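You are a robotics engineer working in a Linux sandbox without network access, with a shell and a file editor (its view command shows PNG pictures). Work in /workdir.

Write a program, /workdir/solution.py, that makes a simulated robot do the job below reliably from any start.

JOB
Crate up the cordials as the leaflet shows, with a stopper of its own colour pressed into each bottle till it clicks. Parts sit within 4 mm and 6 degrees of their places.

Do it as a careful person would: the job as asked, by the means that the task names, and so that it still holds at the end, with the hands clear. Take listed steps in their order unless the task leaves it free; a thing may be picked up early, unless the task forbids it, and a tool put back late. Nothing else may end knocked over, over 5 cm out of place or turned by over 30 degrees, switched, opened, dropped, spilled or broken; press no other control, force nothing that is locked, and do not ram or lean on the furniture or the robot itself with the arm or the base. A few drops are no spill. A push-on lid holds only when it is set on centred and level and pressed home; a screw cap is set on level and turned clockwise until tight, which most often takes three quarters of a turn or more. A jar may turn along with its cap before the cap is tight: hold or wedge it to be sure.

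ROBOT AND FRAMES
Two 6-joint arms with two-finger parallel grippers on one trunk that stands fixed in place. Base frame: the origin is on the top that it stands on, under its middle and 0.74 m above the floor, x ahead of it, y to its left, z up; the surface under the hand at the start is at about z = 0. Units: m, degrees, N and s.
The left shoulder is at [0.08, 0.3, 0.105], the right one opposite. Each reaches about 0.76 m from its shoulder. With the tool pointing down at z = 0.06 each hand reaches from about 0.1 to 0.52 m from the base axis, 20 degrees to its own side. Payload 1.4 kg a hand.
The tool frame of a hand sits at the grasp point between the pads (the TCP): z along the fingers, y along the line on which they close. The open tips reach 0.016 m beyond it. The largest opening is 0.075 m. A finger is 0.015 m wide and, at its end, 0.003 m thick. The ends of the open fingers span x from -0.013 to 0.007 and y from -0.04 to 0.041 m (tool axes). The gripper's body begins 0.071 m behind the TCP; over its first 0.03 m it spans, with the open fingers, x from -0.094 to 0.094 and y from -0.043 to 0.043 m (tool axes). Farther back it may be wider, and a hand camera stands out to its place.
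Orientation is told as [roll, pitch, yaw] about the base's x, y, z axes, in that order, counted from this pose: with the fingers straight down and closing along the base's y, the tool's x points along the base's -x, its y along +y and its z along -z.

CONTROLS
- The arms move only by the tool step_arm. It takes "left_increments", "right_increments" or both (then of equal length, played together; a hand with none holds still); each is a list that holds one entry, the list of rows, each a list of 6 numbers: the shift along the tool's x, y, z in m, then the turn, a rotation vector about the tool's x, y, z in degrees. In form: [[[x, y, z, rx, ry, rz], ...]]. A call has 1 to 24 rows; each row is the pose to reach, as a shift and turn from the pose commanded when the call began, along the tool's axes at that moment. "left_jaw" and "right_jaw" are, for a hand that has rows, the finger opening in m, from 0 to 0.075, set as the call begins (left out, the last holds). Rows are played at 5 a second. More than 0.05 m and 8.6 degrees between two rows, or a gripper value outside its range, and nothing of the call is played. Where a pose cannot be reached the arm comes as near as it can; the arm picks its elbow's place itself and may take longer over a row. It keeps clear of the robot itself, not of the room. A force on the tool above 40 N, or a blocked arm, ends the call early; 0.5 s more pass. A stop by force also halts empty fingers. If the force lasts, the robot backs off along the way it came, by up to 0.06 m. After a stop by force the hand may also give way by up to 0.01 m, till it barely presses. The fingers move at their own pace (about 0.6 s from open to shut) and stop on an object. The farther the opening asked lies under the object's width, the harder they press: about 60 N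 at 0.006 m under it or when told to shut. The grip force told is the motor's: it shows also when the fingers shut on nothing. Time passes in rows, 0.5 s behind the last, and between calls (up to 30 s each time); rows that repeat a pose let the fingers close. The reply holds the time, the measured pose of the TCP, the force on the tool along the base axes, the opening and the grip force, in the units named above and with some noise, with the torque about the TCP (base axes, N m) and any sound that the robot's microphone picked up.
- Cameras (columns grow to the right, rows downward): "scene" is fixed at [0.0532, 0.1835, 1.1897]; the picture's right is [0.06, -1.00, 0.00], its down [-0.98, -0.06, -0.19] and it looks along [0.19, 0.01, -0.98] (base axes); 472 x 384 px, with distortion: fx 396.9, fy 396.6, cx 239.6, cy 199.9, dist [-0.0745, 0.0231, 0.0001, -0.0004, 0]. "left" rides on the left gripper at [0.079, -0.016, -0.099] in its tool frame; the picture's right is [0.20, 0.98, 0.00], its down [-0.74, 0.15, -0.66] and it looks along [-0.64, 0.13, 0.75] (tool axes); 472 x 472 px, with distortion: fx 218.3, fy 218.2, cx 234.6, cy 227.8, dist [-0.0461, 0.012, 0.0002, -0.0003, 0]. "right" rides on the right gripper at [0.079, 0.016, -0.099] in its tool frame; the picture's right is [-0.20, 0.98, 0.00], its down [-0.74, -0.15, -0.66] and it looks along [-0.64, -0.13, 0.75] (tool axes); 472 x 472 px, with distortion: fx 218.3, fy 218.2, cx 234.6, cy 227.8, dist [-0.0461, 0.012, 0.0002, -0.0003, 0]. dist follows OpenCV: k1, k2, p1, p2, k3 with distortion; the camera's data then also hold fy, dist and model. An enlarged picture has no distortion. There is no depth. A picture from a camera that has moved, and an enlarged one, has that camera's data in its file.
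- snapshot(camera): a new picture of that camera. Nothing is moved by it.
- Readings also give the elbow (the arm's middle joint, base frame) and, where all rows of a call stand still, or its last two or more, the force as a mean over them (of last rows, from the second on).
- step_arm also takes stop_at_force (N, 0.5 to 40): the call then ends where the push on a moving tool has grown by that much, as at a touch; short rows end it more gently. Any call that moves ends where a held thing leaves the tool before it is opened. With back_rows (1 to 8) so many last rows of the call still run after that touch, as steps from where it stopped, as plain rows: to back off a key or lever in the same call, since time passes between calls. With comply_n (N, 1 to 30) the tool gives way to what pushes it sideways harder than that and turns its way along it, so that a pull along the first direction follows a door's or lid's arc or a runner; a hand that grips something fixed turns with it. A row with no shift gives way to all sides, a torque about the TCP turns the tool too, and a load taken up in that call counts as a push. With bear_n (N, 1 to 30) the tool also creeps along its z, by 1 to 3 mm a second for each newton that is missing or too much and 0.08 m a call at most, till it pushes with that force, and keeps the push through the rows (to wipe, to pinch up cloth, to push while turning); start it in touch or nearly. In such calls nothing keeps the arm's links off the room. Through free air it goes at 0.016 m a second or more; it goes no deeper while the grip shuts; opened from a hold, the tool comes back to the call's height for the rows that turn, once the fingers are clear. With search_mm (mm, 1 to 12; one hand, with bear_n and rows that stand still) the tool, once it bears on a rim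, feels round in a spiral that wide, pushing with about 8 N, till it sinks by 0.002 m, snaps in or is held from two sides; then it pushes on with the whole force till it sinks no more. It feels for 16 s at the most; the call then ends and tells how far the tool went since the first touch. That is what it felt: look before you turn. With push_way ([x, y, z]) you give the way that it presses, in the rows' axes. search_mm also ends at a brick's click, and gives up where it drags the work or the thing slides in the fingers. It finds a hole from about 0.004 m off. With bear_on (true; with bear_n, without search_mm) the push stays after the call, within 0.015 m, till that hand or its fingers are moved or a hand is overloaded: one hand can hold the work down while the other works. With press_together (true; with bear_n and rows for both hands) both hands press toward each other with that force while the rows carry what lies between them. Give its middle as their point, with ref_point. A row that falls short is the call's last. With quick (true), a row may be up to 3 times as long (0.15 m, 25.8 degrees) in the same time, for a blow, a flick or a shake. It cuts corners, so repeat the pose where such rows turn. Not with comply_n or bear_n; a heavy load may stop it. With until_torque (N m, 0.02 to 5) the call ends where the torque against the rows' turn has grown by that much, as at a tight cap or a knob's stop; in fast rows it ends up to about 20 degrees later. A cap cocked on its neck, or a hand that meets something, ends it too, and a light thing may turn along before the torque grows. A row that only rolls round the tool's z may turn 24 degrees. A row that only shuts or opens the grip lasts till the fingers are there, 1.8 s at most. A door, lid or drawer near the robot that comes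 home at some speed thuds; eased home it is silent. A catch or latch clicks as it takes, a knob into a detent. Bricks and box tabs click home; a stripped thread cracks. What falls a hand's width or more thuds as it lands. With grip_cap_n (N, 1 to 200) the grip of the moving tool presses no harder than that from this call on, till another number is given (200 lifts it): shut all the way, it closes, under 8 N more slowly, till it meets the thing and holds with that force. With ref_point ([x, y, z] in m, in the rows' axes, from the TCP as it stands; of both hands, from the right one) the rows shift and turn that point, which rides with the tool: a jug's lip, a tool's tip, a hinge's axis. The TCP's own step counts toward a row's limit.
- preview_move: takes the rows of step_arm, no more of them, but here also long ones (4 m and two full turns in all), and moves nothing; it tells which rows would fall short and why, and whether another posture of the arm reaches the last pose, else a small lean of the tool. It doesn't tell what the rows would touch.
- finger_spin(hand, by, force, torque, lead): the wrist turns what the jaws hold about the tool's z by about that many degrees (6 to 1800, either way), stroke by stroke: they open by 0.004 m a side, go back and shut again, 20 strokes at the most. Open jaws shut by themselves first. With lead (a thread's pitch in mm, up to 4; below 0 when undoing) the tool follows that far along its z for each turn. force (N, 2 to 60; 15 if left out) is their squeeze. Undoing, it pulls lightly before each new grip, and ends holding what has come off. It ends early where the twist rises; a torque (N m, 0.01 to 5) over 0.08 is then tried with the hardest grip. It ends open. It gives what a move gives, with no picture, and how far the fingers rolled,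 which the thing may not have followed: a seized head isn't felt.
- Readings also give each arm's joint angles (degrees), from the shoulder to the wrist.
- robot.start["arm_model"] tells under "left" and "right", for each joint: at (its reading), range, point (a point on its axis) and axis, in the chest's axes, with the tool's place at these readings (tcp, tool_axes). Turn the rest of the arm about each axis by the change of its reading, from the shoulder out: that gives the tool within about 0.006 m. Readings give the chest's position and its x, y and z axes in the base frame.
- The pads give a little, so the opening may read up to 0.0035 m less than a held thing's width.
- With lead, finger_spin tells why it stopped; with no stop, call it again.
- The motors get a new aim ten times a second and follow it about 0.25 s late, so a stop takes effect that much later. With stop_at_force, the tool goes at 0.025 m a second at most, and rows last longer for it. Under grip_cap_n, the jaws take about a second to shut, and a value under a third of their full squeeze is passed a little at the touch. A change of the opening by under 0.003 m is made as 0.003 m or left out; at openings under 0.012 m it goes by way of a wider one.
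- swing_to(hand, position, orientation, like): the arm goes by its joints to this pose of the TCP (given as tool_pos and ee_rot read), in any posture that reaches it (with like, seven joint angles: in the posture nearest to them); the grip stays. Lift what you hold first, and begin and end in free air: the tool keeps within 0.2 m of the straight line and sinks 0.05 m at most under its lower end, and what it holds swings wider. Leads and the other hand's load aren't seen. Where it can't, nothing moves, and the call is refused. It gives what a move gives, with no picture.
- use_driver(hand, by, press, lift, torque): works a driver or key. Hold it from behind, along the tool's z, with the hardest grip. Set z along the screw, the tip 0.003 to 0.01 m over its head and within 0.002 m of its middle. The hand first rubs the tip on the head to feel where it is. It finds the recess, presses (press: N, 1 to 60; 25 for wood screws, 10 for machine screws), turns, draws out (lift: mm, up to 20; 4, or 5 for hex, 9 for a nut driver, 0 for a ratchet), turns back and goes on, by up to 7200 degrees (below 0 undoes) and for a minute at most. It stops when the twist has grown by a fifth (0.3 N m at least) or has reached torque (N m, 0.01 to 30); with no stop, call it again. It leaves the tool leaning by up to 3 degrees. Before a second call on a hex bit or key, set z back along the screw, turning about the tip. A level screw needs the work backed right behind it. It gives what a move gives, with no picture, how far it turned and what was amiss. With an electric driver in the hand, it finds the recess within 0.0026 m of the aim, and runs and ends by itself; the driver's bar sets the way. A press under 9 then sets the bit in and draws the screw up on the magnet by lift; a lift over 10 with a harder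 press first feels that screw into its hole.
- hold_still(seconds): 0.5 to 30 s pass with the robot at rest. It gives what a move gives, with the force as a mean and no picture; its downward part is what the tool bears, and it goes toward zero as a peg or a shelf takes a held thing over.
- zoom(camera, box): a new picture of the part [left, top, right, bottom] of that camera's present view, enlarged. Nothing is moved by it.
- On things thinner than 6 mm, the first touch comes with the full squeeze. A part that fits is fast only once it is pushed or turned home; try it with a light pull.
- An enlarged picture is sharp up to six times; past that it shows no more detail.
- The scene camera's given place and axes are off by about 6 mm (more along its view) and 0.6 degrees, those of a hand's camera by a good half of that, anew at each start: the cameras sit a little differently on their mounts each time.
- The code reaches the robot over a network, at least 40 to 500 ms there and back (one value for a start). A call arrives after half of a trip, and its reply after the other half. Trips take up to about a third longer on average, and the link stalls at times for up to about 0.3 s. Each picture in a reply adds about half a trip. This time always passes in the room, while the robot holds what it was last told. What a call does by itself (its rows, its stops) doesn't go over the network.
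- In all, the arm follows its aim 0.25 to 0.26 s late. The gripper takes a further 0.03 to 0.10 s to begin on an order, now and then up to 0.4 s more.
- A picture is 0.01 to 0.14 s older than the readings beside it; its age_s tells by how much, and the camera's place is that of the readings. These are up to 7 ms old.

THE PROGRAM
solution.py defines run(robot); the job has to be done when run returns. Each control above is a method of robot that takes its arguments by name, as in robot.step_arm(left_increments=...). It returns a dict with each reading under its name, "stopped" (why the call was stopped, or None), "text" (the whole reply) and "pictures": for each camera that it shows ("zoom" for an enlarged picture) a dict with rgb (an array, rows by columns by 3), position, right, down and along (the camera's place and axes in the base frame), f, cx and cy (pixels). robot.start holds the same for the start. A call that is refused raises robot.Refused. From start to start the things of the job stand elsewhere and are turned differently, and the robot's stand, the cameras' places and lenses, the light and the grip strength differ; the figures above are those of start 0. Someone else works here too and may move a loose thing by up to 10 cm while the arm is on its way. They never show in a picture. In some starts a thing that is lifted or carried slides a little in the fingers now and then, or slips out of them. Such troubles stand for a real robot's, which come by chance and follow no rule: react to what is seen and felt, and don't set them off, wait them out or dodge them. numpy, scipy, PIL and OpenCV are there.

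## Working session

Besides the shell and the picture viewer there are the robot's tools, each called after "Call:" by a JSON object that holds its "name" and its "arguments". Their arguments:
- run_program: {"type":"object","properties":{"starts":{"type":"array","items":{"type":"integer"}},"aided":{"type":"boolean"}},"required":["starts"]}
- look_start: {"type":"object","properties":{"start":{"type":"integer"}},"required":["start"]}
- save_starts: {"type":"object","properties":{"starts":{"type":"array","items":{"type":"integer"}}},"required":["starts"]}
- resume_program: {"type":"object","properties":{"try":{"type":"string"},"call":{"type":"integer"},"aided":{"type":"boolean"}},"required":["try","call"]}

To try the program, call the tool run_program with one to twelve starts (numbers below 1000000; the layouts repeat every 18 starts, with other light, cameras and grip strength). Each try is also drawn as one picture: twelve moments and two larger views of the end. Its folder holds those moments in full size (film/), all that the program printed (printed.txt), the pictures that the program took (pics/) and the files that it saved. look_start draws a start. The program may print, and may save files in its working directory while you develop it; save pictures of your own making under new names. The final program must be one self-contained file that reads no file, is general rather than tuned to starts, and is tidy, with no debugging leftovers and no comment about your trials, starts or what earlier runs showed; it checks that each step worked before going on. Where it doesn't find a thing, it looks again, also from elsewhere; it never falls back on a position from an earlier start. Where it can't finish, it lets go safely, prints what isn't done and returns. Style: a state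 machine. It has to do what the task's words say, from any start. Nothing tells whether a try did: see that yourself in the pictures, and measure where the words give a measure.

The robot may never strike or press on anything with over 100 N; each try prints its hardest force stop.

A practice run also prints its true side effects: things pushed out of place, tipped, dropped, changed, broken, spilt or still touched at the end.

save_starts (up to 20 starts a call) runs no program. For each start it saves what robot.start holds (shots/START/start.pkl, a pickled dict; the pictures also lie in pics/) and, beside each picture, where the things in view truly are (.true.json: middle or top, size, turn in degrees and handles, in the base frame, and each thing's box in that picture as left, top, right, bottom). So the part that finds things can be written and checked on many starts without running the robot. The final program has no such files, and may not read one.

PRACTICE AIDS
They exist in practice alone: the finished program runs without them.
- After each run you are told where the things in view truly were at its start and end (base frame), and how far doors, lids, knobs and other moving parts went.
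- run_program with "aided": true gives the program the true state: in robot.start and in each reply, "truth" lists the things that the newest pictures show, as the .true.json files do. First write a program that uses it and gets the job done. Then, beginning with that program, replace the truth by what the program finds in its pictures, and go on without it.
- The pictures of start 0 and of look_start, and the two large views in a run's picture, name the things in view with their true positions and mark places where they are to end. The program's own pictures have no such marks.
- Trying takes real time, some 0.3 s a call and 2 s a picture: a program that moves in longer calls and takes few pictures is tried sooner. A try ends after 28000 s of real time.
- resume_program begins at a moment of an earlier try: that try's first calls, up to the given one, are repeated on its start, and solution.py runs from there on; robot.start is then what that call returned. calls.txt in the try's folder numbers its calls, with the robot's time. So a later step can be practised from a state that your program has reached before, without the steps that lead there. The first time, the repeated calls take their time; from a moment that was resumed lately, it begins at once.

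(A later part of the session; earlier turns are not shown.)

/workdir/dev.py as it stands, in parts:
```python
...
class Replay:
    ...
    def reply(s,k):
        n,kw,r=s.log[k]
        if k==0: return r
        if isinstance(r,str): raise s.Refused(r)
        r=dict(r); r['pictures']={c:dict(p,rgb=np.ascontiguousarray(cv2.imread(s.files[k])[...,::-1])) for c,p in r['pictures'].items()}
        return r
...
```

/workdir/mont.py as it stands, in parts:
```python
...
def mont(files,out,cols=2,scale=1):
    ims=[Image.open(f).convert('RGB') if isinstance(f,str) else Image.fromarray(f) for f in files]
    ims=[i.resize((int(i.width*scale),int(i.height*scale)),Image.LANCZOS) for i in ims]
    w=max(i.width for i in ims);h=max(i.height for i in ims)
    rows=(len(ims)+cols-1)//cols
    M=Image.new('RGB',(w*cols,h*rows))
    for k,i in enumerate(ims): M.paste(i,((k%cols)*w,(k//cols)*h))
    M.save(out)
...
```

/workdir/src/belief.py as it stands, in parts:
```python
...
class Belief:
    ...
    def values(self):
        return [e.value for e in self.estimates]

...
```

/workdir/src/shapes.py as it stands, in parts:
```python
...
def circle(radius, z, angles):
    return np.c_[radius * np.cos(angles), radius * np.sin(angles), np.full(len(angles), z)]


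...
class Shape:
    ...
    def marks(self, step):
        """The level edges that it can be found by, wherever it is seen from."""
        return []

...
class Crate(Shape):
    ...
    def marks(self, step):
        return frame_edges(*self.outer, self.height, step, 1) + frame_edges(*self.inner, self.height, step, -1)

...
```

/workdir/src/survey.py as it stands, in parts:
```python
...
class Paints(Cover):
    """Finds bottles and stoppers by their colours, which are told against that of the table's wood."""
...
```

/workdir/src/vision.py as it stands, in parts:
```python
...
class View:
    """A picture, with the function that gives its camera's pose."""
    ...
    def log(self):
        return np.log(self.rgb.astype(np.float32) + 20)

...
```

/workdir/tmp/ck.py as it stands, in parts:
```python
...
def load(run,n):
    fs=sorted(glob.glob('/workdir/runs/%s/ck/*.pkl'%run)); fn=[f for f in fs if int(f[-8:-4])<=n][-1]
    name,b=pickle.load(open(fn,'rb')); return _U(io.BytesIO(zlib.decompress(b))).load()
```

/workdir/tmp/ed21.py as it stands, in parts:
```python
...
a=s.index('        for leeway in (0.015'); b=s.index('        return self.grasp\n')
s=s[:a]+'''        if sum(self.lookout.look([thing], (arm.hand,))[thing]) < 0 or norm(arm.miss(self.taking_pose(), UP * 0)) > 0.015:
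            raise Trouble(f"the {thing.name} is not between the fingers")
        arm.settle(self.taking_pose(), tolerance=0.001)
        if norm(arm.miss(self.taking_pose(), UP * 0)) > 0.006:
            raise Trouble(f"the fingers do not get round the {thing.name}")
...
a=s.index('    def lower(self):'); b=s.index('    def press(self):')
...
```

```bash
cd /workdir && cat tmp/exp_block.py && cat build.py && cat tmp/trace.py | head -120 && cat tmp/ck.py
```

```text
def run(robot):
    np.set_printoptions(precision=1, suppress=True, linewidth=200)
    rig = Rig(robot); arm = rig.arms['right']
    load = Thing(rig.belief, 'stopper', Stopper('plum'), 'plum'); load.put(arm.pose, 0, arm)
    def to(T): arm.follow(np.array([arm.joints, arm.posture_for(T)]), 0.04, learn=0, push=0)
    def raw(pushes, q0, **opt):
        rows = []
        for p in pushes:
            arm.push = p; a = q0 + arm.sag(q0)
            rows.append(untwist(inv(forward(arm.nominal_foot, arm.aim)) @ forward(arm.nominal_foot, a)))
        t0 = raw.t
        r = rig.call('step_arm', right_increments=[[[float(v) for v in np.r_[w[:3], w[3:] / DEG]] for w in rows]], **opt)
        arm.aim = a; raw.t = r['time_s']
        dev = (forward(arm.nominal_foot, a) - forward(arm.nominal_foot, arm.reading))[:3, 3] * 1e3
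        print('   ', pushes[-1], 'dt %.1f' % (raw.t - t0), 'F', np.array(r['right_ft_force']), 'dq', (a - arm.reading) / DEG, 'dev %.0f' % norm(dev), 'pos', np.array(r['right_tool_pos']) * 1e3, (r['stopped'] or '')[:60])
        return r['stopped']
    raw.t = 0
    arm.grip(0.0)
    for r_, lean in ((0.58, 44), (0.62, 55), (0.5, 30)):
        h = -20 * DEG; p = np.array([0.06 + r_ * np.cos(h), -0.3 + r_ * np.sin(h), 0.05])
        to(tool_pose(p + UP * 0.05, h, lean * DEG)); to(tool_pose(p, h, lean * DEG))
        z = 0.05
        while True:
            z -= 0.004; T = tool_pose([*p[:2], z], h, lean * DEG); arm.glide(T, learn=0, push=0)
            if arm.pose[2, 3] - z > 0.007 or z < -0.05: break
        Tc = tool_pose([*p[:2], arm.pose[2, 3]], h, lean * DEG)
        for mode in 'ABCDEFG':
            arm.load = None; arm.push = 0
            arm.glide(lifted(Tc, 0.012), learn=0, push=0); arm.glide(lifted(Tc, -0.002), learn=0, push=0)
            arm.load = load; q0 = arm.unbent(arm.posture_for(Tc)); print(r_, lean, mode, q0 / DEG)
            stop = raw([3, 5, 5], q0)
            if mode == 'A':
                for f in range(8, 35, 2): stop = stop or raw([f - 0.6, f, f], q0)
            if mode == 'B': stop = raw(list(range(7, 35, 3)) + [34] * 2, q0)
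            if mode == 'C':
                for f in range(7, 35, 3): stop = stop or raw([f], q0)
            if mode == 'D':
                for f in range(8, 35, 4): stop = stop or raw([f - 2, f, f], q0, stop_at_force=40)
            if mode == 'E':
                for f in range(8, 35, 4): stop = stop or raw([f - 2, f, f], q0, comply_n=30)
            if mode == 'F':
                way = forward(arm.nominal_foot, arm.aim)[2, :3] * -1
                for f in range(8, 31, 4):
                    way = forward(arm.nominal_foot, arm.aim)[2, :3] * -1
                    stop = stop or raw([f - 2, f, f], q0, bear_n=f, push_way=[float(v) for v in way])
            if mode == 'G': stop = raw([11, 17, 23, 29, 34, 34], q0, quick=True)
            if not stop and mode not in 'EF':
                raw(list(np.linspace(arm.push, 0, 13)[1:]), q0)
            arm.load = None; arm.regain()
        arm.glide(lifted(Tc, 0.08), learn=0, push=0)
import sys,re
mods=sys.argv[1].split(',') if len(sys.argv)>1 and sys.argv[1] else None
order='geom kin shapes belief vision space rig survey look plan job'.split()
files=[f'src/{m}.py' for m in (mods or order)]+sys.argv[2:]
out=''
for f in files:
    s=open(f).read()
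    s=re.sub(r'^from (%s) import \*\n+'%'|'.join(order),'',s,flags=re.M)
    out+=('\n\n' if out else '')+s.strip('\n')+'\n'
open('solution.py','w').write(out); print(len(out.splitlines()),'lines')


# ---- dev trace
import functools as _ft, pickle as _pk, os as _os
np.set_printoptions(precision=1, suppress=True, linewidth=220)
_log = open('log.txt', 'w'); _S = {'t': 0, 'truth': [], 'job': None, 'n': 0, 'pic': 0, 'seen': {}, 'stop': None}; _marks = []; _verd = []
def note(*a): print('%4d %4.0fs' % (_S['n'], _S['t']), *a, file=_log, flush=True)
_FL = dict(purple='plum', yellow='apple', pink='rhubarb', plum='plum', apple='apple', rhubarb='rhubarb')
def _tname(x):
    n = x['name'].split(); return n[-1] if n[-1] in ('crate', 'rack', 'block', 'leaflet') else x['name'] if n[-1] == 'divider' else _FL.get(n[0], '') + ' ' + n[-1]
def _near(t):
    xs = [x for x in _S['truth'] if _tname(x) == t.name]
    return min(xs, key=lambda x: norm(x['centre'] - t.middle)) if xs and t.known else None
def _err(t):
    x = _near(t); return '' if x is None else 'err%s tilt %.1f/%.0f' % ((t.middle - x['centre']) * 1e3, tilt_of(t.pose) / DEG, x.get('tilt', -1))
def _wrap(cls, name, after):
    f = getattr(cls, name)
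    @_ft.wraps(f)
    def g(self, *a, **k):
        r = f(self, *a, **k); after(self, r, *a, **k); return r
    setattr(cls, name, g)
def _cam(rig, view): return next(n for n, l in rig.lenses.items() if l.camera == view.camera)
def _call(rig, r, name, **k):
    _S['n'] += 1; _S['t'] = r.get('time_s', _S['t']); _S['pic'] += len(r.get('pictures', {})); _S['force'] = {h: r.get(h + '_ft_force') for h in HANDS}
    if r.get('pictures') and 'truth' in r:
        _S['truth'] = r['truth']['things'] if isinstance(r['truth'], dict) else r['truth']
        for x in _S['truth']:
            old = _S['seen'].setdefault(x['name'], []); c = np.array(x['centre']); held = any(a.load and a.load.name == _tname(x) for a in rig.arms.values()) or _S['job'].leg and _S['job'].leg.thing.name == _tname(x) and _S['state'] in ('verify', 'release')
            if all(norm(c - o) > 0.007 for o in old):
                if _S['t'] > 100 and not held: note('TRUTH NEW', x['name'], c * 1e3, x.get('yaw'), x.get('tilt'))
                old.append(c)
    if r.get('stopped'): note('STOPPED', r['stopped'][:150])
    for l in r['text'].splitlines():
        if any(w in l for w in ('sound', 'click', 'thud', 'heard', 'reach')): note('TEXT', l[:150])
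_wrap(Rig, 'call', _call)
def _fit(rig, r, view, wanted=None, search=True):
    j = _S['job']; cam = _cam(rig, view)
    if wanted: return
    _marks.append((_S['n'], cam, {t.name + str(k): (o.uv, o.trust) for k, (t, o) in enumerate(r.items()) if hasattr(o, 'trust')}))
    if j.leg and view.focal[0] not in (rig.lenses[cam].focal[0],):
        ts = [j.leg.thing] + ([j.leg.target.bearer] if j.leg.target.bearer and j.leg.arm.load else [])
        s = ' | '.join('%s n%d s%.2f %s' % (t.kind, len(r[t].edge), r[t].support, _err(t)) for t in ts if t in r)
        if j.leg.arm.load: s += ' miss %s' % (j.leg.arm.miss(j.setting_pose(), j.key_points()).mean(0) * 1e3)
        note('  fit', cam, s)
    else: note('  fit', cam, ' '.join('%.2f' % o.support for o in r.values()))
_wrap(Rig, 'fit', _fit)
def _verdict(l, r, thing, outlines, paints):
    o = outlines.get(thing); x = _near(thing); a = paints.agreement(thing, l.rig.known(), l.rig.balls()) if thing.flavour else (0, 0)
    _verd.append(dict(n=_S['n'], state=_S['state'], cam=_cam(l.rig, paints.view), f=paints.view.focal[0], name=thing.name, v=r, seen=a[0], match=a[1], ne=len(o.edge) if o else 0, sup=o.support if o else 0, err=None if x is None else thing.middle - x['centre'], tilt=(tilt_of(thing.pose) / DEG, x and x.get('tilt')), bearer=type(thing.bearer).__name__, pos=thing.middle))
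    if r < 0: note('  NEG', thing.name, _cam(l.rig, paints.view), 'seen %.2f match %.2f' % a, 'n%d s%.2f' % (_verd[-1]['ne'], _verd[-1]['sup']), _err(thing))
_wrap(Lookout, 'verdict', _verdict)
_wrap(Lookout, 'better_pose', lambda l, r, t, *a: r is not None and note('  BETTER', t.name, untwist(inv(t.pose) @ r) * np.repeat([1e3, 1 / DEG], 3), _err(t)))
_wrap(Survey, 'accept', lambda s, r, t, T, view: note('  FOUND', t.name, _cam(s.rig, view), t.middle * 1e3, _err(t)))
_wrap(Survey, 'lose', lambda s, r, t: note('  LOST', t.name, t.middle * 1e3))
def _glide(arm, r, T, *a, **k):
    j = _S['job']; P = j.key_points() if arm.load else np.zeros((1, 3))
    note('    glide', arm.hand[0], 'miss', arm.miss(T, P).mean(0) * 1e3, 'h %.1f' % (j.height() * 1e3) if arm.load else '', 'push %.1f' % arm.push, 'F', np.round(_S['force'][arm.hand]), 'jaw %.1f' % (arm.jaw * 1e3), 'tilt %.1f' % (norm(rotvec((inv(T) @ arm.pose)[:3, :3])) / DEG))
_wrap(Drive, 'glide', _glide)
_wrap(Pilot, 'go', lambda p, r, arm, q, *a, **k: note('   go', arm.hand, (q / DEG).round(), 'miss', arm.miss(forward(arm.foot.value, q), np.zeros((1, 3)))[0] * 1e3))
def _state(name):
    f = getattr(Job, name)
    @_ft.wraps(f)
    def g(self, *a):
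        _S['job'] = self; l = self.leg; _S['state'] = name
        note(name.upper(), *([l.thing.name, l.thing.middle * 1e3, l.arm.hand, 'lean %.0f' % (np.arctan2(l.hold.tool[0, 2], -l.hold.tool[2, 2]) / DEG), l.hold.point * 1e3, 'price %.1f' % l.price, 'to', l.target.pose[:3, 3] * 1e3] if name == 'approach' else []))
        if name == 'choose' and not self.legs:
            for t in self.rig.things: note('  THING', t.name, t.middle * 1e3 if t.known else 'MISSING', _err(t), 'unproven' * (t in self.survey.unproven))
            for a_ in self.rig.arms.values(): note('   zero', a_.zero.value / DEG, 'mount', untwist(inv(a_.nominal_mount) @ a_.mount.value) * np.repeat([1e3, 1 / DEG], 3), 'sd', np.sqrt(np.diag(self.rig.belief.covariance)[a_.mount.rows][:3]) * 1e3)
        if name in ('choose', 'recover', 'search'):
            robot, self.rig.robot = self.rig.robot, None; _os.makedirs('ck', exist_ok=True)
            try: _pk.dump((name, _dump(self)), open('ck/%04d.pkl' % _S['n'], 'wb'))
            except Exception as e: note('ck failed', repr(e))
            self.rig.robot = robot
        if _S['stop'] and _S['stop'](self, name): return None
        try: return f(self, *a)
        except Trouble as e: note('TROUBLE', e); raise
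    setattr(Job, name, g)
class _P(_pk.Pickler):
    def persistent_id(s, o): return o.__name__ if isinstance(o, type) and globals().get(o.__name__) is o and o.__module__ == Job.__module__ else None
class _U(_pk.Unpickler):
    def persistent_load(s, n): return globals()[n]
def _dump(job):
    import io, zlib; b = io.BytesIO(); rgb = {n: l.rgb for n, l in job.rig.lenses.items()}
    for l in job.rig.lenses.values(): l.rgb = None
    try: _P(b, 4).dump(job)
    finally:
        for n, l in job.rig.lenses.items(): l.rgb = rgb[n]
    return zlib.compress(b.getvalue(), 1)
def _load(fn):
    import io, zlib; name, b = _pk.load(open(fn, 'rb')); return name, _U(io.BytesIO(zlib.decompress(b))).load()
for _n in 'prepare search choose approach reach grasp draw lift carry align lower press release verify recover trace inspect give_up report'.split():
    if hasattr(Job, _n): _state(_n)
_run0 = run
def run(robot):
    try: _run0(robot)
    finally:
        _pk.dump(_marks, open('marks.pkl', 'wb')); _pk.dump(_verd, open('verd.pkl', 'wb')); print('pictures', _S['pic'], 'time', _S['t'], 'rss', __import__('resource').getrusage(0).ru_maxrss // 1024)
import sys,os,io,zlib,glob; sys.path.insert(0,'/workdir')
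from dev import *
import job as J
from job import *
np.set_printoptions(precision=3,suppress=True,linewidth=190)
class _U(pickle.Unpickler):
    def persistent_load(s,n): return getattr(J,n)
def load(run,n):
    fs=sorted(glob.glob('/workdir/runs/%s/ck/*.pkl'%run)); fn=[f for f in fs if int(f[-8:-4])<=n][-1]
    name,b=pickle.load(open(fn,'rb')); return _U(io.BytesIO(zlib.decompress(b))).load()
```

```bash
cd /workdir && sed -n 1,200p tmp/feas3.py && cat tmp/t4.py && cat tmp/ed1.py && sed -n 150,282p src/shapes.py
```

```text
from feas import *
import job as J
from job import *
def make(i):
    rig,S=world(i); j=Job.__new__(Job); j.rig,j.survey,j.crate=rig,S,S.crate; j.pilot=Pilot(rig); j.lookout=Lookout(rig,j.pilot,S)
    j.crate_home,j.crate_drawn,j.leg,j.legs,j.troubles=S.crate.pose,False,None,0,0; j.stages=j.lay_out(); return j
if __name__=='__main__':
  for i in map(int,sys.argv[1:]) if sys.argv[1:] else range(18):
    j=make(i); out=[]; t0=time.time()
    while True:
        try: st=j.choose()
        except Trouble as e: out.append('XXX '+str(e)); break
        if st!=j.approach: break
        l=j.leg; lean=np.arccos(-(l.target.pose@l.setting@l.hold.tool)[2,2])/DEG
        s='%s%.0f(%.1f)'%(l.arm.hand[0].upper(),lean,l.price)
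        if l.thing is j.crate: d=l.target.pose; s='CRATE %s d%s yaw%.0f [%.0fs]'%(s,((d-j.crate_home)[:2,3]*1e3).round(),wrap(yaw_of(d)-yaw_of(j.crate_home))/DEG,time.time()-t0); j.crate_drawn=True
        l.thing.put(l.target.pose@l.setting,0,l.target.bearer)
        if isinstance(l.target,Place): l.target.thing=l.thing; s+=' '
        else: s+='>'
        out.append(s)
    print(i,'%.0fs'%(time.time()-t0),''.join(out),flush=True)
from ck import *
np.set_printoptions(precision=1,suppress=True,linewidth=220)
def why(pl,spot,top=8):
    out=[]
    for arm,hold in pl.ways:
        space=pl.spaces[arm]; tools=spot.pose@turn(2,pl.spins)@hold.tool
        Q=space.solve(lifted(tools[:,None],np.array([0,.3,1])*max(spot.rise,HOVER))); ok=~np.isnan(Q).any((1,2))
        if ok.any():
            room=space.clearance(Q[ok].reshape(-1,6),hand_balls(arm.hand,hold.opening)).reshape(-1,3); k=room.min(1).argmax()
            out.append((room.min(1).max(),arm.hand,round(np.arctan2(hold.tool[0,2],-hold.tool[2,2])/DEG),room[k]*1e3,Q[ok][k,0]/DEG,ok.sum()))
    for o in sorted(out,key=lambda o:-o[0])[:top]: print('  ',o[1:])
if __name__=='__main__':
  for run,n,name,xy in (('019_start43',1125,'plum stopper',(.123,.283)),('019_start43',860,'plum stopper',(.123,.283)),('019_start44',780,'apple stopper',(.127,-.18)),('019_start41',870,'apple stopper',(.136,.345))):
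    j=load(run,n); t=min([t for t in j.rig.things if t.name==name],key=lambda t:norm(t.middle[:2]-xy)); t.found=True
    print(run,t.middle*1e3,'axis',t.pose[:3,2],'feet',[a.foot.value[:3,3]*1e3 for a in j.rig.arms.values()])
    pl=Planner(j.rig,t); why(pl,spot_of(t)); print('  min price',pl.table(spot_of(t)).min())
import re
def sub(fn,a,b,n=1):
    s=open(fn).read(); assert s.count(a)>=1,(fn,a); assert n==0 or s.count(a)==n,(fn,a,s.count(a)); open(fn,'w').write(s.replace(a,b))
if __name__=='__main__':
    sub('src/shapes.py','0.074, 0.01, 0.123','0.074, 0.008, 0.123')
    sub('src/shapes.py','pitch, row, mass = 0.059, 0.0295, 0.3','pitch, row, mass = 0.059, 0.0295, 0.0')
    sub('src/shapes.py','mass, body, neck, lip = 0.25, 0.026, 0.013, 0.0142','mass = 0.38')
    sub('src/shapes.py','mass, plug, head = 0.008, 0.015, 0.015','mass, plug = 0.008, 0.015')
    f='src/belief.py'
    sub(f,'''else value @ twist(change[e.rows])

''','''else value @ twist(change[e.rows])

    def save(self):
        return self.values(), self.covariance.copy()

    def restore(self, saved):
        self.covariance = saved[1].copy()
        self.shift(saved[0], np.zeros(self.SIZE))

''')
    sub(f,'''        self.bearer, self.found = bearer, True

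''','''        self.bearer, self.found = bearer, True

    def loosen(self, scale):
        """Allows for a shift that was not seen: a slide in the fingers, play in its place, a push over the table."""
        frame = self.pose
        if isinstance(self.bearer, Arm):
            frame, sigmas = self.bearer.pose, spread([0.004, 0.0003, 0.004], np.radians([0.7, 6, 0.7]))
        elif self.bearer:
            sigmas = spread([0.0015, 0.0015, 0.003], np.radians([2, 2, 1]))
        elif frame[2, 2] > 0.9:
            sigmas = spread([0.008, 0.008, 0], np.radians([0, 0, 4]))
        else:
            frame, sigmas = pose(self.middle), spread([0.008, 0.008, 0.0005], np.radians([3, 3, 15]))
        self.place.loosen(sigmas * scale, inv(self.pose) @ frame)

''')
    sub(f,'''    def rides_on(self, other):''','''    @property
    def root(self):
        return self.bearer.root if isinstance(self.bearer, Thing) else self

    def rides_on(self, other):''')
    sub(f,'self.jaw, self.load, self.payload = start[hand + "_grip_width"], None, 0.0','self.jaw, self.load, self.push = start[hand + "_grip_width"], None, 0.0')
    sub(f,'''    def payload_torques(self, frames):
        if self.load is None:
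            return np.zeros(6)
        middle = apply(frames[6] @ self.load.place.value, UP * self.load.shape.height * 0.4)
        return joint_torques(frames, middle, -9.81 * self.load.shape.mass * UP)

    def torques(self, q):
        frames = link_frames(self.nominal_foot, q + self.zero.value)
        return weight_torques(frames) + self.payload_torques(frames)
''','''    def load_torques(self, frames):
        """Torques from the weight of what is held, and from pushing it straight down on to something."""
        if self.load is None:
            return np.zeros(6)
        middle = apply(frames[6] @ self.load.place.value, UP * self.load.shape.height * 0.4)
        return joint_torques(frames, middle, (self.push - 9.81 * self.load.shape.mass) * UP)

    def torques(self, q):
        frames = link_frames(self.nominal_foot, q + self.zero.value)
        return weight_torques(frames) + self.load_torques(frames)
''')
            for side in (-1, 1):
                face_seen = eye[1] * side > t
                if rim_seen or face_seen:
                    change = LIGHTER if face_seen and rim_seen and out[2] > 0.9 else ANY
                    across = out - [0, side, 0] if change is LIGHTER else ANY
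                    found.append(line_edge((a[0], side * t, a[1]), (b[0], side * t, b[1]), step, across, change))
        return found


class Block(Shape):
    half, height, radius, pitch, hole = (0.145, 0.02), 0.018, 0.147, 0.048, 0.0098

    def __init__(self):
        L, W = self.half
        self.solids = [box((-L, L), (-W, W), (0, self.height))]

    def marks(self, step):
        hole = ring_edge(self.hole, self.height, np.arange(8) * np.pi / 4, (1, 0), LIGHTER)
        holes = [hole + np.eye(12)[0] * self.pitch * k for k in np.arange(6) - 2.5]
        return frame_edges(*self.half, self.height, step, 1) + holes


class Leaflet(Shape):
    """A board that faces along -x and leans back on a prop."""
    half, height, radius, front, ridge, back = 0.2103, 0.2663, 0.27, -0.0972, 0.0507, 0.0965

    def __init__(self):
        self.solids = [Solid([(x, y, z) for x, z in ((self.front, 0), (self.ridge, self.height), (self.back, 0))
                              for y in (-self.half, self.half)])]

    def marks(self, step):
        """Its front edge, and spots of paper on its face: these have no tangent."""
        spots = [(self.front + (self.ridge - self.front) * z / self.height, y, z, *np.zeros(9))
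                 for z in (0.01, 0.12, 0.24) for y in steps(0.015 - self.half, self.half - 0.015, 0.04)]
        return [self.edges(None, step)[0], np.array(spots)]

    def edges(self, eye, step):
        P = np.array([(self.front, -self.half, 0.0007), (self.front, self.half, 0.0007),
                      (self.ridge, self.half, self.height), (self.ridge, -self.half, self.height)])
        return [line_edge(a, b, step, P.mean(0) - (a + b) / 2, WHITER) for a, b in zip(P, np.roll(P, -1, 0))]


class Turned(Shape):
    """A body of revolution. The profile runs from the bottom up: radius, height, and the paint of the face above."""

    def __init__(self, profile, hulls, hue):
        self.profile, self.paints = np.array([p[:2] for p in profile]), [p[2] for p in profile]
        self.hue, self.height = hue, self.profile[:, 1].max()
        self.radius = np.hypot(self.height / 2, self.profile[:, 0].max())
        around = np.arange(14) * np.pi / 7
        self.solids = [Solid(np.concatenate([circle(r, z, around) for r, z in hull])) for hull in hulls]
        rise = np.diff(self.profile, axis=0)
        self.normals = unit(np.c_[rise[:, 1], -rise[:, 0]])
        self.patches = np.concatenate([self.band_patches(k) for k, paint in enumerate(self.paints)
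                                       if paint in ("colour", "white")])

    def band_patches(self, k):
        """Samples of a painted face: point, normal times area, and 1 where it is white."""
        angles = (np.arange(10) + k / 2) * np.pi / 5
        (r, z), (nr, nz) = self.profile[k:k + 2].mean(0), self.normals[k]
        area = norm(self.profile[k + 1] - self.profile[k]) * r * np.pi / 5
        return np.c_[circle(r, z, angles), circle(nr, nz, angles) * area, np.full(10, self.paints[k] == "white")]

    def contrast(self, paint, beside=None):
        """How the colour changes on to a paint from the one beside it, or from the background."""
        if paint in ("glass", "bore", "plug"):
            return -self.hue if beside == "colour" else ANY
        if paint == "white":
            return unit(0.5 * WHITER - self.hue) if beside == "colour" else WHITER
        if paint == "colour":
            return self.hue if beside in (None, paint) else -self.contrast(beside, paint)
        return None

    def edges(self, eye, step):
        bearing, away, found = np.arctan2(eye[1], eye[0]), max(np.hypot(eye[0], eye[1]), 1e-6), []
        for k, (nr, nz) in enumerate(self.normals):
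            (r0, z0), (r1, z1) = self.profile[k:k + 2]
            change = self.contrast(self.paints[k])
            cosine = (nr * r0 - nz * (eye[2] - z0)) / (nr * away + 1e-12)
            if change is not None and abs(cosine) < 0.97 and z1 - z0 > 0.004:
                for a in bearing + np.arccos(cosine) * np.array([-1, 1]):
                    c, s = np.cos(a), np.sin(a)
                    found.append(line_edge((r0 * c, r0 * s, z0), (r1 * c, r1 * s, z1), step,
                                           (-nr * c, -nr * s, -nz), change))
            if k:
                found += self.ring_edges(k, bearing, away, eye[2], step)
        return found

    def ring_edges(self, k, bearing, away, level, step):
        r, z = self.profile[k]
        n = int(np.clip(2 * np.pi * r / step, 10, 48))
        angles = (np.arange(n) + 0.5) * 2 * np.pi / n
        facing = self.normals[k - 1:k + 1] @ np.array([away * np.cos(angles) - r, np.full(n, level - z)])
        below, above = facing / np.hypot(away, level - z)
        lower, upper = self.paints[k - 1:k + 1]
        inward = -self.normals[k - 1:k + 1].sum(0)
        rise = np.array([inward[1], -inward[0]])
        both = (below > 0.25) & (above > 0.25) & bool(lower and upper and lower != upper)
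        cases = [((below > 0) & (above < 0), inward, self.contrast(lower)),
                 ((above > 0) & (below < 0), inward, self.contrast(upper)),
                 (both, rise, self.contrast(upper, lower) if both.any() else None)]
        return [ring_edge(r, z, bearing + angles[seen], across, change)
                for seen, across, change in cases if change is not None and seen.any()]


class Bottle(Turned):
    mass = 0.38
    rests = (np.eye(4), pose((0, 0, 0.026)) @ turn(1, np.pi / 2) @ pose((0, 0, -0.0825)))

    def __init__(self, flavour):
        profile = [(0, 0, None), (0.026, 0, None), (0.026, 0.025, "colour"), (0.0262, 0.053, "white"),
                   (0.0262, 0.086, "colour"), (0.0261, 0.097, "colour"), (0.0235, 0.111, "colour"),
                   (0.0158, 0.127, None), (0.013, 0.136, "glass"), (0.013, 0.157, None), (0.0142, 0.158, "glass"),
                   (0.0142, 0.164, "glass"), (0.0132, 0.165, "glass"), (0.0095, 0.165, "bore"), (0.0095, 0.163, None)]
        hulls = [[(0.0262, 0), (0.0262, 0.097), (0.0235, 0.111), (0.012, 0.136)], [(0.014, 0.128), (0.014, 0.165)]]
        super().__init__(profile, hulls, HUES[flavour])
        self.balls = np.r_[[(0, 0, z, 0.027) for z in (0.026, 0.045, 0.064, 0.083, 0.102)],
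                           [(0, 0, 0.125, 0.018), (0, 0, 0.15, 0.015)],
                           np.c_[circle(0.02, 0.006, np.arange(10) * np.pi / 5), np.full(10, 0.006)]]


class Stopper(Turned):
    mass, plug = 0.008, 0.015
    rests = (np.eye(4), *(pose((0, 0, z)) @ turn(1, tilt * DEG) @ pose((0, 0, -0.0145))
                          for z, tilt in ((0.015, 90), (0.013, 64), (0.0145, 180))))

    def __init__(self, flavour):
        profile = [(0, 0, "plug"), (0.007, 0, "plug"), (0.0092, 0.0025, "plug"), (0.0092, 0.0146, "colour"),
                   (0.015, 0.0146, "colour"), (0.015, 0.027, "colour"), (0.013, 0.029, "colour"),
                   (0.007, 0.029, "colour"), (0, 0.029, None)]
        hulls = [[(0.007, 0), (0.0092, 0.0025), (0.0092, 0.015)], [(0.015, 0.015), (0.015, 0.027), (0.013, 0.029)]]
        super().__init__(profile, hulls, HUES[flavour])
        self.balls = np.r_[[(0, 0, 0.009, 0.009)], np.c_[circle(0.008, 0.022, np.arange(6) * np.pi / 3), np.full(6, 0.007)]]
```

```bash
cd /workdir && cp -r src src_019 && grep -h STOPPED runs/01[5-9]_*/log.txt | cut -c12-170 | sed 's/[0-9.]\+/N/g' | sort | uniq -c | sort -rn | head; grep -h "divider n.* tilt" runs/019_*/log.txt | grep -v miss | grep -o "tilt [0-9.]*/[0-9-]*" | cut -d/ -f2 | sort | uniq -c; cat src/geom.py | sed -n 1,134p | grep "^def \|^[A-Z]"; grep -n "TROUBLE" runs/019_start45/log.txt runs/019_start36/log.txt; grep -n "NEG" runs/019_start43/log.txt | head -20
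```

```text
     16 STOPPED stopped in row N (right hand): the arm was blocked; the commanded pose is now the measured one
     14 STOPPED stopped in row N (left hand): the arm was blocked; the commanded pose is now the measured one
      1 STOPPED stopped in row N (right hand): the held thing left the tool; the commanded pose is now the measured one
      1 STOPPED stopped in row N (left hand): the held thing left the tool; the commanded pose is now the measured one
      1 STOPPED stopped in row N (left hand): the force on the tool passed its limit at N N (the readings are from after the stop); the commanded pose is now the mea
    188 0
UP = np.array([0.0, 0.0, 1.0])
DEG = np.pi / 180
TOOL_DOWN = np.diag([-1.0, 1.0, -1.0])
def norm(v):
def unit(v):
def wrap(angle, period=2 * np.pi):
def skew(v):
def rot(v):
def rotvec(R):
def pose(p=(0, 0, 0), R=np.eye(3)):
def turn(axis, angle):
def flat_pose(x, y, yaw=0.0, z=0.0):
def lifted(T, height):
def inv(T):
def apply(T, X):
def twist(x):
def untwist(T):
def adjoint(T):
def orthonormal(R):
def yaw_of(T):
def tilt_of(T):
def from_rpy(rpy):
def to_rpy(R):
def tool_pose(p, heading, lean):
def spread(shift, angle):
runs/019_start45/log.txt:94:  84  181s TROUBLE the left arm finds no free way
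runs/019_start45/log.txt:102:  89  188s TROUBLE the left arm finds no free way
runs/019_start45/log.txt:110:  94  195s TROUBLE the left arm finds no free way
runs/019_start45/log.txt:146: 122  230s TROUBLE no way to bring a long divider to its place
runs/019_start45/log.txt:174: 158  336s TROUBLE the left arm finds no free way
runs/019_start36/log.txt:479: 431  783s TROUBLE the left arm was stopped
runs/019_start36/log.txt:517: 492  892s TROUBLE the left arm finds no free way
657: 585 1041s   NEG plum stopper left seen 1.00 match -1.00 n67 s0.01 err[31.2 15.1 -0.6] tilt 0.0/90
665: 590 1056s   NEG plum stopper scene seen 1.00 match -0.74 n12 s0.00 err[31.2 15.1 -0.6] tilt 0.0/90
669: 593 1056s   NEG plum stopper left seen 1.00 match -0.76 n58 s0.00 err[31.2 15.1 -0.6] tilt 0.0/90
670: 593 1056s   NEG plum stopper right seen 1.00 match -0.68 n54 s0.01 err[31.2 15.1 -0.6] tilt 0.0/90
671: 593 1056s   NEG plum stopper scene seen 1.00 match -0.71 n27 s0.00 err[31.2 15.1 -0.6] tilt 0.0/90
811: 740 1296s   NEG rhubarb stopper right seen 0.76 match -1.00 n50 s0.55 err[-21.5 -12.5   0.5] tilt 61.9/64
825: 750 1315s   NEG rhubarb stopper right seen 0.76 match -1.00 n48 s0.63 err[-21.2 -12.4   0.3] tilt 60.8/64
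839: 761 1335s   NEG rhubarb stopper right seen 0.70 match -1.00 n47 s0.62 err[-20.5 -12.4   0.2] tilt 60.1/64
852: 770 1353s   NEG rhubarb stopper right seen 0.63 match -1.00 n44 s0.63 err[-20.4 -12.7   0.2] tilt 59.3/64
866: 780 1372s   NEG rhubarb stopper right seen 0.63 match -1.00 n43 s0.68 err[-20.1 -12.7   0.1] tilt 58.9/64
895: 804 1425s   NEG rhubarb stopper left seen 1.00 match -1.00 n74 s0.62 err[-20.  -13.1   1.8] tilt 2.7/4
902: 810 1432s   NEG rhubarb stopper left seen 0.95 match -1.00 n63 s0.60 err[-20.  -12.9   1.1] tilt 1.6/2
908: 815 1436s   NEG rhubarb stopper left seen 1.00 match -1.00 n65 s0.58 err[-19.9 -12.9   1.2] tilt 0.6/1
1016: 981 1693s   NEG plum stopper left seen 1.00 match -1.00 n16 s0.06 err[  11.4 -772.6 -159.1] tilt 95.2/0
1019: 983 1693s   NEG plum stopper left seen 1.00 match -0.99 n24 s0.04 err[  11.4 -772.4 -159.1] tilt 95.3/0
```

```bash
cd /workdir && cat tmp/fits.py; cat dev.py 2>/dev/null || cat tmp/dev.py; sed -n 1,60p tmp/feas.py 2>/dev/null || cat feas.py
```

```text
# usage: fits.py run n1 n2 ... [s=scale] [c=cols]: overlays of the fits made at these call numbers (all pictures since the previous fit)
import sys; sys.path.insert(0,'/workdir')
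from dev import *
a=sys.argv[1:]; opt={x[0]:float(x[2:]) for x in a if '=' in x}; a=[x for x in a if '=' not in x]
R=Replay(a[0]); marks=pickle.load(open(R.dir+'/marks.pkl','rb')); ims=[]
off=opt.get('o',0)
for n in map(int,a[1:]):
    k=int(n-off); cam=R.log[k][1].get('camera'); im=cv2.imread(R.files[k])[...,::-1].copy(); sc=opt.get('s',1.0)*400/im.shape[1]
    im=cv2.resize(im,None,fx=sc,fy=sc,interpolation=cv2.INTER_AREA)
    ms=[m for m in marks if m[0]>=n and m[1]==cam]; ms=[m for m in ms if m[0]==ms[0][0]] if ms else []
    for uv,tr in (ms[-1][2].values() if ms else []):
        for u,t in zip((uv+.5)*sc-.5,tr): cv2.circle(im,tuple(np.round(u*16).astype(int)),14,(0,255,0) if t>.4 else (0,80,255),-1,cv2.LINE_AA,4)
    cv2.putText(im,'%d %s'%(n,cam),(3,14),0,.5,(255,255,0)); ims.append(im)
mont(ims,'tmp/a.png',int(opt.get('c',3)))
import sys;sys.path.insert(0,'/workdir/src')
import numpy as np, cv2, pickle, json, glob
from scipy.spatial.transform import Rotation as Rot
from mont import mont
np.set_printoptions(precision=4,suppress=True,linewidth=170)
def camR(p):
    R=np.array([p['right'],p['down'],p['along']]).T
    u,_,vt=np.linalg.svd(R); return u@vt
def proj(p,X,R=None,t=None):
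    R=camR(p) if R is None else R; t=np.array(p['position']) if t is None else t
    Y=(np.atleast_2d(X)-t)@R
    z=np.maximum(Y[:,2],1e-3);x=Y[:,0]/z;y=Y[:,1]/z
    if p.get('dist') is not None:
        k1,k2,p1,p2,_=p['dist']; r2=np.minimum(x*x+y*y,3); d=1+k1*r2+k2*r2*r2
        x,y=x*d+2*p1*x*y+p2*(r2+2*x*x),y*d+p1*(r2+2*y*y)+2*p2*x*y
    return np.c_[p['f']*x+p['cx'],p.get('fy',p['f'])*y+p['cy']]
def Rz(d):
    return Rot.from_euler('z',d,degrees=True).as_matrix()
def box_edges(c,size,yaw):
    s=np.array(size)/2; V=np.array([[i,j,k] for i in(-1,1) for j in(-1,1) for k in(-1,1)])*s
    V=V@Rz(yaw).T+c
    return [(V[a],V[b]) for a in range(8) for b in range(a) if bin(a^b).count('1')==1]
def draw(img,p,segs,col=(0,255,0),R=None,t=None,sc=1):
    for a,b in segs:
        X=a+np.linspace(0,1,12)[:,None]*(b-a)
        uv=(proj(p,X,R,t)+0.5)*sc-0.5
        if np.abs(uv).max()<5000: cv2.polylines(img,[np.round(uv*16).astype(np.int32)],False,col,1,cv2.LINE_AA,4)
def circle(c,r,n=16):
    a=np.linspace(0,2*np.pi,n+1); P=np.c_[r*np.cos(a),r*np.sin(a),0*a]+c
    return list(zip(P[:-1],P[1:]))
def truth(i):
    T={}
    for c in ['scene','left','right']:
        for x in json.load(open(f'/workdir/shots/{i}/pics/000_{c}.true.json'))['things']:
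            T[(x['name'],tuple(x['centre']))]=x
    return list(T.values())
def truth_segs(T):
    S=[]
    for x in T:
        c=np.array(x['centre'])
        if 'stopper' in x['name']: S+=circle([c[0],c[1],0.029],0.015)
        elif 'bottle' in x['name']: S+=circle([c[0],c[1],0.165],0.013)+circle([c[0],c[1],0.0],0.026)
        elif 'leaf' not in x['name']: S+=box_edges(c,x['size'],x['yaw'])
    return S
def pics(run):
    log=pickle.load(open(glob.glob(f'/workdir/runs/{run}')[0]+'/log.pkl','rb')); out=[]; last=log[0][2]
    for n,kw,r in log:
        if 'left_tool_pos' in r: last=r
        if n=='start': continue
        for k,p in r['pictures'].items():
            p=dict(p); p['cam']=kw.get('camera',k); p['r']=last; p['zoom']=k=='zoom'; out.append(p)
    return log,out
def overlay(view,outlines,sc=2,r=1.0):
    from geom import inv
    im=cv2.resize(view.rgb,None,fx=sc,fy=sc,interpolation=cv2.INTER_CUBIC)
    C,J=view.camera()
    for o in outlines:
        o.linearise(C,J); o.match(1)
        for u,t in zip((o.uv+.5)*sc-.5,o.trust):
            cv2.circle(im,tuple(np.round(u*16).astype(int)),int(16*r),(0,255,0) if t>.4 else (0,80,255),-1,cv2.LINE_AA,4)
    return im
FLAV=dict(purple='plum',yellow='apple',pink='rhubarb',plum='plum',apple='apple',rhubarb='rhubarb')
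def ortho(view,O,U,V,ur,vr,res=1e-4,grid=.005):
    us=np.arange(ur[0],ur[1],res);vs=np.arange(vr[1],vr[0],-res)
    X=np.array(O)+us[None,:,None]*np.array(U)+vs[:,None,None]*np.array(V)
    uv=view.pixels(X.reshape(-1,3)).reshape(len(vs),len(us),2).astype(np.float32)
    im=cv2.remap(view.rgb,uv,None,cv2.INTER_CUBIC); im=np.clip(im*1.25,0,255).astype(np.uint8); ov=im.copy()
    for u in np.arange(np.ceil(ur[0]/grid),ur[1]/grid)*grid:
        x=int(round((u-ur[0])/res));cv2.line(ov,(x,0),(x,len(vs)),(0,255,255),1);cv2.putText(im,'%d'%round(u*1e3),(x+1,10),0,.35,(0,255,255))
    for v in np.arange(np.ceil(vr[0]/grid),vr[1]/grid)*grid:
        y=int(round((vr[1]-v)/res));cv2.line(ov,(0,y),(len(us),y),(0,255,255),1);cv2.putText(im,'%d'%round(v*1e3),(0,y-1),0,.35,(0,255,255))
    return cv2.addWeighted(im,.7,ov,.3,0)
def row(ims,out):
    h=max(i.shape[0] for i in ims);im=np.concatenate([np.pad(i,((0,h-i.shape[0]),(0,0),(0,0))) for i in ims],1)
    if out: cv2.imwrite(out,im[...,::-1])
    return im
def col(ims,out):
    w=max(i.shape[1] for i in ims);im=np.concatenate([np.pad(i,((0,0),(0,w-i.shape[1]),(0,0))) for i in ims],0)
    if out: cv2.imwrite(out,im[...,::-1])
    return im
def draw_balls(view,balls,sc=1,im=None):
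    from geom import inv,apply
    im=cv2.resize(view.rgb,None,fx=sc,fy=sc,interpolation=cv2.INTER_CUBIC) if im is None else im
    Y=apply(inv(view.camera()[0]),balls[:,:3]);uv=(view.project(Y)+.5)*sc-.5
    for u,y,r in zip(uv,Y,balls[:,3]):
        if y[2]>.03 and abs(u).max()<3000: cv2.circle(im,tuple(np.round(u*16).astype(int)),int(16*sc*view.focal[0]*r/y[2]),(0,255,0),1,cv2.LINE_AA,4)
    return im
class Replay:
    class Refused(Exception): pass
    def __init__(s,run,strict=True):
        s.dir=sorted(glob.glob(f'/workdir/runs/{run}'))[-1]; s.log=pickle.load(open(s.dir+'/rec.pkl','rb')); s.start=s.log[0][2]; s.k=0; s.strict=strict
        import os
        fs=sorted((f for f in glob.glob(s.dir+'/pics/*.png') if not os.path.basename(f).startswith('000_')),key=lambda f:int(os.path.basename(f).split('_')[0]))
        s.files=dict(zip([k for k,l in enumerate(s.log) if k and not isinstance(l[2],str) and l[2]['pictures']],fs))
    def reply(s,k):
        n,kw,r=s.log[k]
        if k==0: return r
        if isinstance(r,str): raise s.Refused(r)
        r=dict(r); r['pictures']={c:dict(p,rgb=np.ascontiguousarray(cv2.imread(s.files[k])[...,::-1])) for c,p in r['pictures'].items()}
        return r
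    def __getattr__(s,name):
        def f(**kw):
            s.k+=1
            if s.k>=len(s.log): raise SystemExit('end of log')
            if s.log[s.k][0]!=name or kw.get('camera')!=s.log[s.k][1].get('camera'): raise SystemExit(f'diverged at {s.k}: {name} vs {s.log[s.k][0]}')
            return s.reply(s.k)
        return f
from dev import *
sys.path.insert(0,'tmp')
from mos import *
from plan import *
from sv import tname
import time,os
def world(i):
    rig,views,balls=load(i); S=Survey(rig)
    fn=f'tmp/furn{i}.pkl'
    if not os.path.exists(fn):
        b=rig.balls; rig.balls=lambda: balls[0]; v=stitched(views[1:10]); S.search(Paints(v,rig)); rig.balls=b
        pickle.dump({t.name:t.pose for t in S.furniture if t.found},open(fn,'wb'))
    F=pickle.load(open(fn,'rb'))
    for t in rig.things: 
        if t not in S.dividers: t.found=False
    for t in S.furniture:
        if t.name in F: t.put(F[t.name],0)
    for x in LAY[i]:
        n=tname(x); c=x['centre']
        if n=='crate': S.crate.put(flat_pose(c[0],c[1],x['yaw']*DEG),0)
        if n.split()[-1] in('bottle','stopper'):
            t=next(t for t in rig.things if t.name==n and not t.found)
            if x['tilt']<10: T=flat_pose(c[0],c[1],0,x['foot_top_z'][0])
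            else:
                az=30*DEG if 'bottle' in n else (x['yaw']+90)*DEG
                if i==12: az=-.1
                if 'stopper' in n and np.cos(az)*(c[0]-.245)<0: az+=np.pi
                T=flat_pose(c[0],c[1],az)@t.shape.rests[2 if x['tilt']<75 and 'stopper' in n else 1]
            t.put(T,0)
    return rig,S
def desc(leg):
    q=inverse(leg.arm.foot.value,leg.target.pose@leg.setting)/DEG
    return '%s%.0f'%(leg.arm.hand[0].upper(),np.arctan2(leg.hold.tool[0,2],-leg.hold.tool[2,2])/DEG)
def move(rig,t,goal,rise0=0.03):
    out=[]
    for k in range(4):
        r=Planner(rig,t).first_leg(Spot(t.pose,rise0),goal)
        if r is None: out.append('XXXX'); break
        leg,p=r; out.append(desc(leg)+('(%.0f)'%p if k==0 else '')); t.put(leg.target.pose,0)
        if leg.target is goal: break
    t.put(goal.pose,0); return '>'.join(out)
if __name__=='__main__':
  for i in map(int,sys.argv[1:]) if sys.argv[1:] else range(18):
    rig,S=world(i); t0=time.time(); C=S.crate.pose; o=[]
    foot=np.array([0.06,.3 if C[1,3]>.1 else -.3,0]); f=apply(inv(C),foot); sx,sy=-np.sign(f[0]),-np.sign(f[1])
    for d,T,r in zip(S.dividers,[pose((0,0,.01)),flat_pose(sx*.0295,0,np.pi/2,.01),flat_pose(-sx*.0295,0,np.pi/2,.01)],(.074,.096,.096)):
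        o.append(move(rig,d,Spot(C@T,r),0.03))
    o.append('|'); cells=[(sx*k*.059,sy*j*.0295) for j in(1,-1) for k in(1,0,-1)]; fl=['apple' if x==0 else 'plum' if x*y<0 else 'rhubarb' for x,y in cells]
    for fam,z,r in((S.bottles,.01,.096),(S.stoppers,.16,.03)):
        left=list(fam)
        for (x,y),f in zip(cells,fl):
            t=next(t for t in left if t.flavour==f); left.remove(t); o.append(move(rig,t,Spot(C@pose((x,y,z)),r)))
        o.append('|')
    print(i,'%.0fs'%(time.time()-t0),' '.join(o),flush=True)
```

```bash
cd /workdir && ./py tmp/fits.py 019_start43 740 780 804 815 s=0.7 c=4
```

```text
(no output)
```

View /workdir/tmp/a.png

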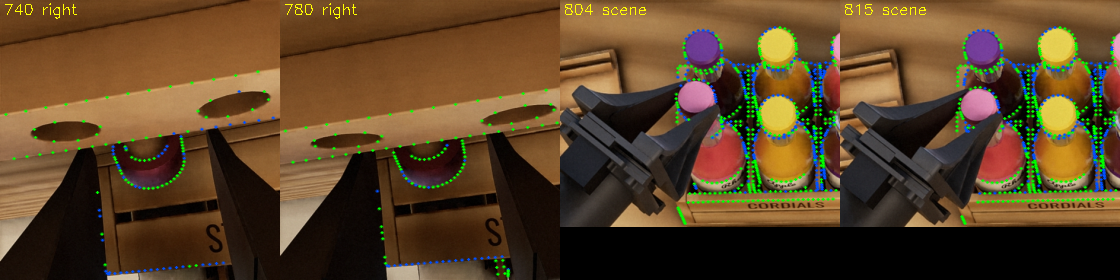

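```bash
cd /workdir && cat > tmp/t6.py <<'E'
from ck import *
run='019_start43'; j=load(run,730); R=Replay(run); marks=pickle.load(open(R.dir+'/marks.pkl','rb')); ims=[]
for n in (740,780,802,803,808,809,813,814):
    if 'camera' not in R.log[n][1] or R.log[n][1]['camera']=='scene': continue
    cam=R.log[n][1]['camera']; r=R.reply(n); p=list(r['pictures'].values())[0]
    v=View(p,j.rig.lenses[cam].camera); P=Paints(v,j.rig)
    ms=[m for m in marks if m[0]>=n and m[1]==cam][0][2]
    for k,(uv,tr) in ms.items():
        if 'rhubarb stopper' in k and len(uv)>30:
            mask=np.zeros(v.rgb.shape[:2],np.uint8); cv2.fillConvexPoly(mask,cv2.convexHull(uv.astype(np.int32)),1)
            print(n,cam,k,{a:round(float(b[mask>0].mean()),2) for a,b in P.maps.items()},np.median(v.rgb[mask>0],0))
    ims+= [cv2.resize(v.rgb,(200,200)), cv2.resize(np.dstack([(P.maps[c]*127+128).astype(np.uint8) for c in('rhubarb','apple','plum')]),(200,200))]
mont(ims,'tmp/a.png',6)
E
./py tmp/t6.py
```

```text
740 right rhubarb stopper2 {'apple': -0.99, 'plum': 0.5, 'rhubarb': -0.99, 'white': -0.99} [58. 18. 14.]
780 right rhubarb stopper3 {'apple': -0.99, 'plum': 0.55, 'rhubarb': -0.99, 'white': -0.99} [45. 13.  9.]
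802 left rhubarb stopper7 {'apple': -0.96, 'plum': 0.65, 'rhubarb': -0.96, 'white': -0.93} [43.  8.  4.]
803 right rhubarb stopper6 {'apple': -0.99, 'plum': -0.84, 'rhubarb': 0.1, 'white': -0.99} [158.  73.  96.]
808 left rhubarb stopper7 {'apple': -0.99, 'plum': 0.76, 'rhubarb': -0.99, 'white': -0.98} [36.  6.  3.]
809 right rhubarb stopper6 {'apple': -0.97, 'plum': -0.82, 'rhubarb': 0.1, 'white': -0.97} [152.  69.  88.]
813 left rhubarb stopper7 {'apple': -0.98, 'plum': 0.74, 'rhubarb': -0.97, 'white': -0.96} [43.  8.  4.]
814 right rhubarb stopper6 {'apple': -0.97, 'plum': -0.86, 'rhubarb': 0.13, 'white': -0.97} [176.  81. 102.]
```

View /workdir/tmp/a.png

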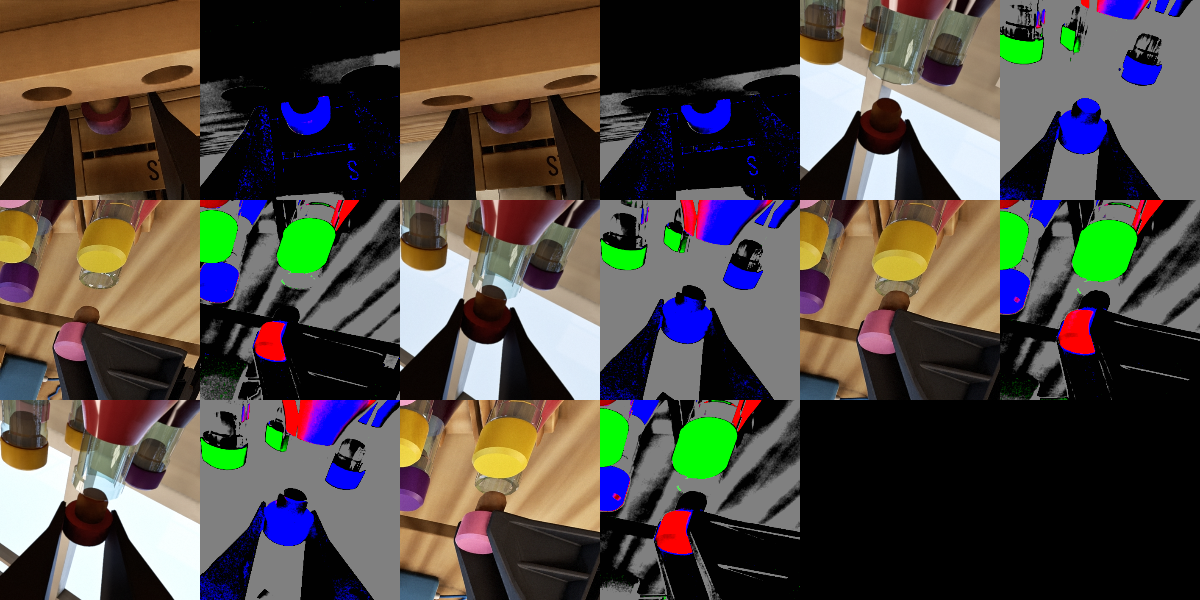

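```bash
cd /workdir && cat > tmp/t7.py <<'E'
from ck import *
out=[]
for d in sorted(glob.glob('runs/01[6-9]_*')):
    run=d[5:]
    try: j=load(run,10000); R=Replay(run); marks=pickle.load(open(R.dir+'/marks.pkl','rb'))
    except Exception as e: print(run,repr(e)[:60]); continue
    woods={n:np.median(j.rig.woods[l.camera],0) for n,l in j.rig.lenses.items() if l.camera in j.rig.woods}
    ks=sorted(R.files); done=set()
    for n,cam,ms in marks:
        k=[k for k in ks if k<=n and R.log[k][1].get('camera')==cam]
        if not k or k[-1] in done or cam not in woods: continue
        k=k[-1]; done.add(k); im=None
        for name,(uv,tr) in ms.items():
            if ('rhubarb' in name or 'plum' in name) and len(uv)>12 and np.mean(tr)>.45:
                if im is None: im=np.log(cv2.imread(R.files[k])[...,::-1].astype(np.float32)+10)-woods[cam]
                if uv.max()>500: continue
                mask=np.zeros(im.shape[:2],np.uint8); cv2.fillConvexPoly(mask,cv2.convexHull(uv.astype(np.int32)),1); mask=cv2.erode(mask,np.ones((3,3)))
                px=im[mask>0]; r,g,b=px.T; y=(g-b)-1.3*(r-g); ok=np.minimum(-y-.42,r-g)>0.05
                if ok.sum()>max(15,.4*len(px)):
                    px=px[ok]; out.append((run,k,cam,name.rstrip('0123456789'),np.median(px,0),px[np.random.randint(len(px),size=6)]))
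    print(run,len(out),flush=True)
pickle.dump(out,open('tmp/cols.pkl','wb'))
E
time ./py tmp/t7.py | tail -5
cat > tmp/t8.py <<'E'
from ck import *
out=pickle.load(open('tmp/cols.pkl','rb')); ims=[]
for kind in ('stopper','bottle'):
  for f in (lambda r,g,b:(r,b-r),lambda r,g,b:(r,b-g)):
    im=np.full((400,400,3),255,np.uint8); P=lambda x,y:(int((x+2.5)*110),int(400-(y+1.2)*130))
    for v in np.arange(-2.5,2,.5): cv2.line(im,P(v,-3),P(v,3),(220,220,220) if v else (0,0,0)); cv2.line(im,P(-3,v),P(3,v),(220,220,220) if v else (0,0,0))
    for run,k,cam,name,m,px in out:
        if kind in name:
            for p in px[:2]: cv2.circle(im,P(*f(*p)),1,(255,0,0) if 'rhub' in name else (0,0,255),-1)
    cv2.putText(im,kind,(3,14),0,.5,(0,0,0)); ims.append(im)
mont(ims,'tmp/a.png',2)
E
./py tmp/t8.py
```

```text
019_start49 6910
019_start50 7402
019_start52 7780
019_start53 8101
019_start57 8577
real	0m40.699s
user	0m37.737s
sys	0m1.201s
```

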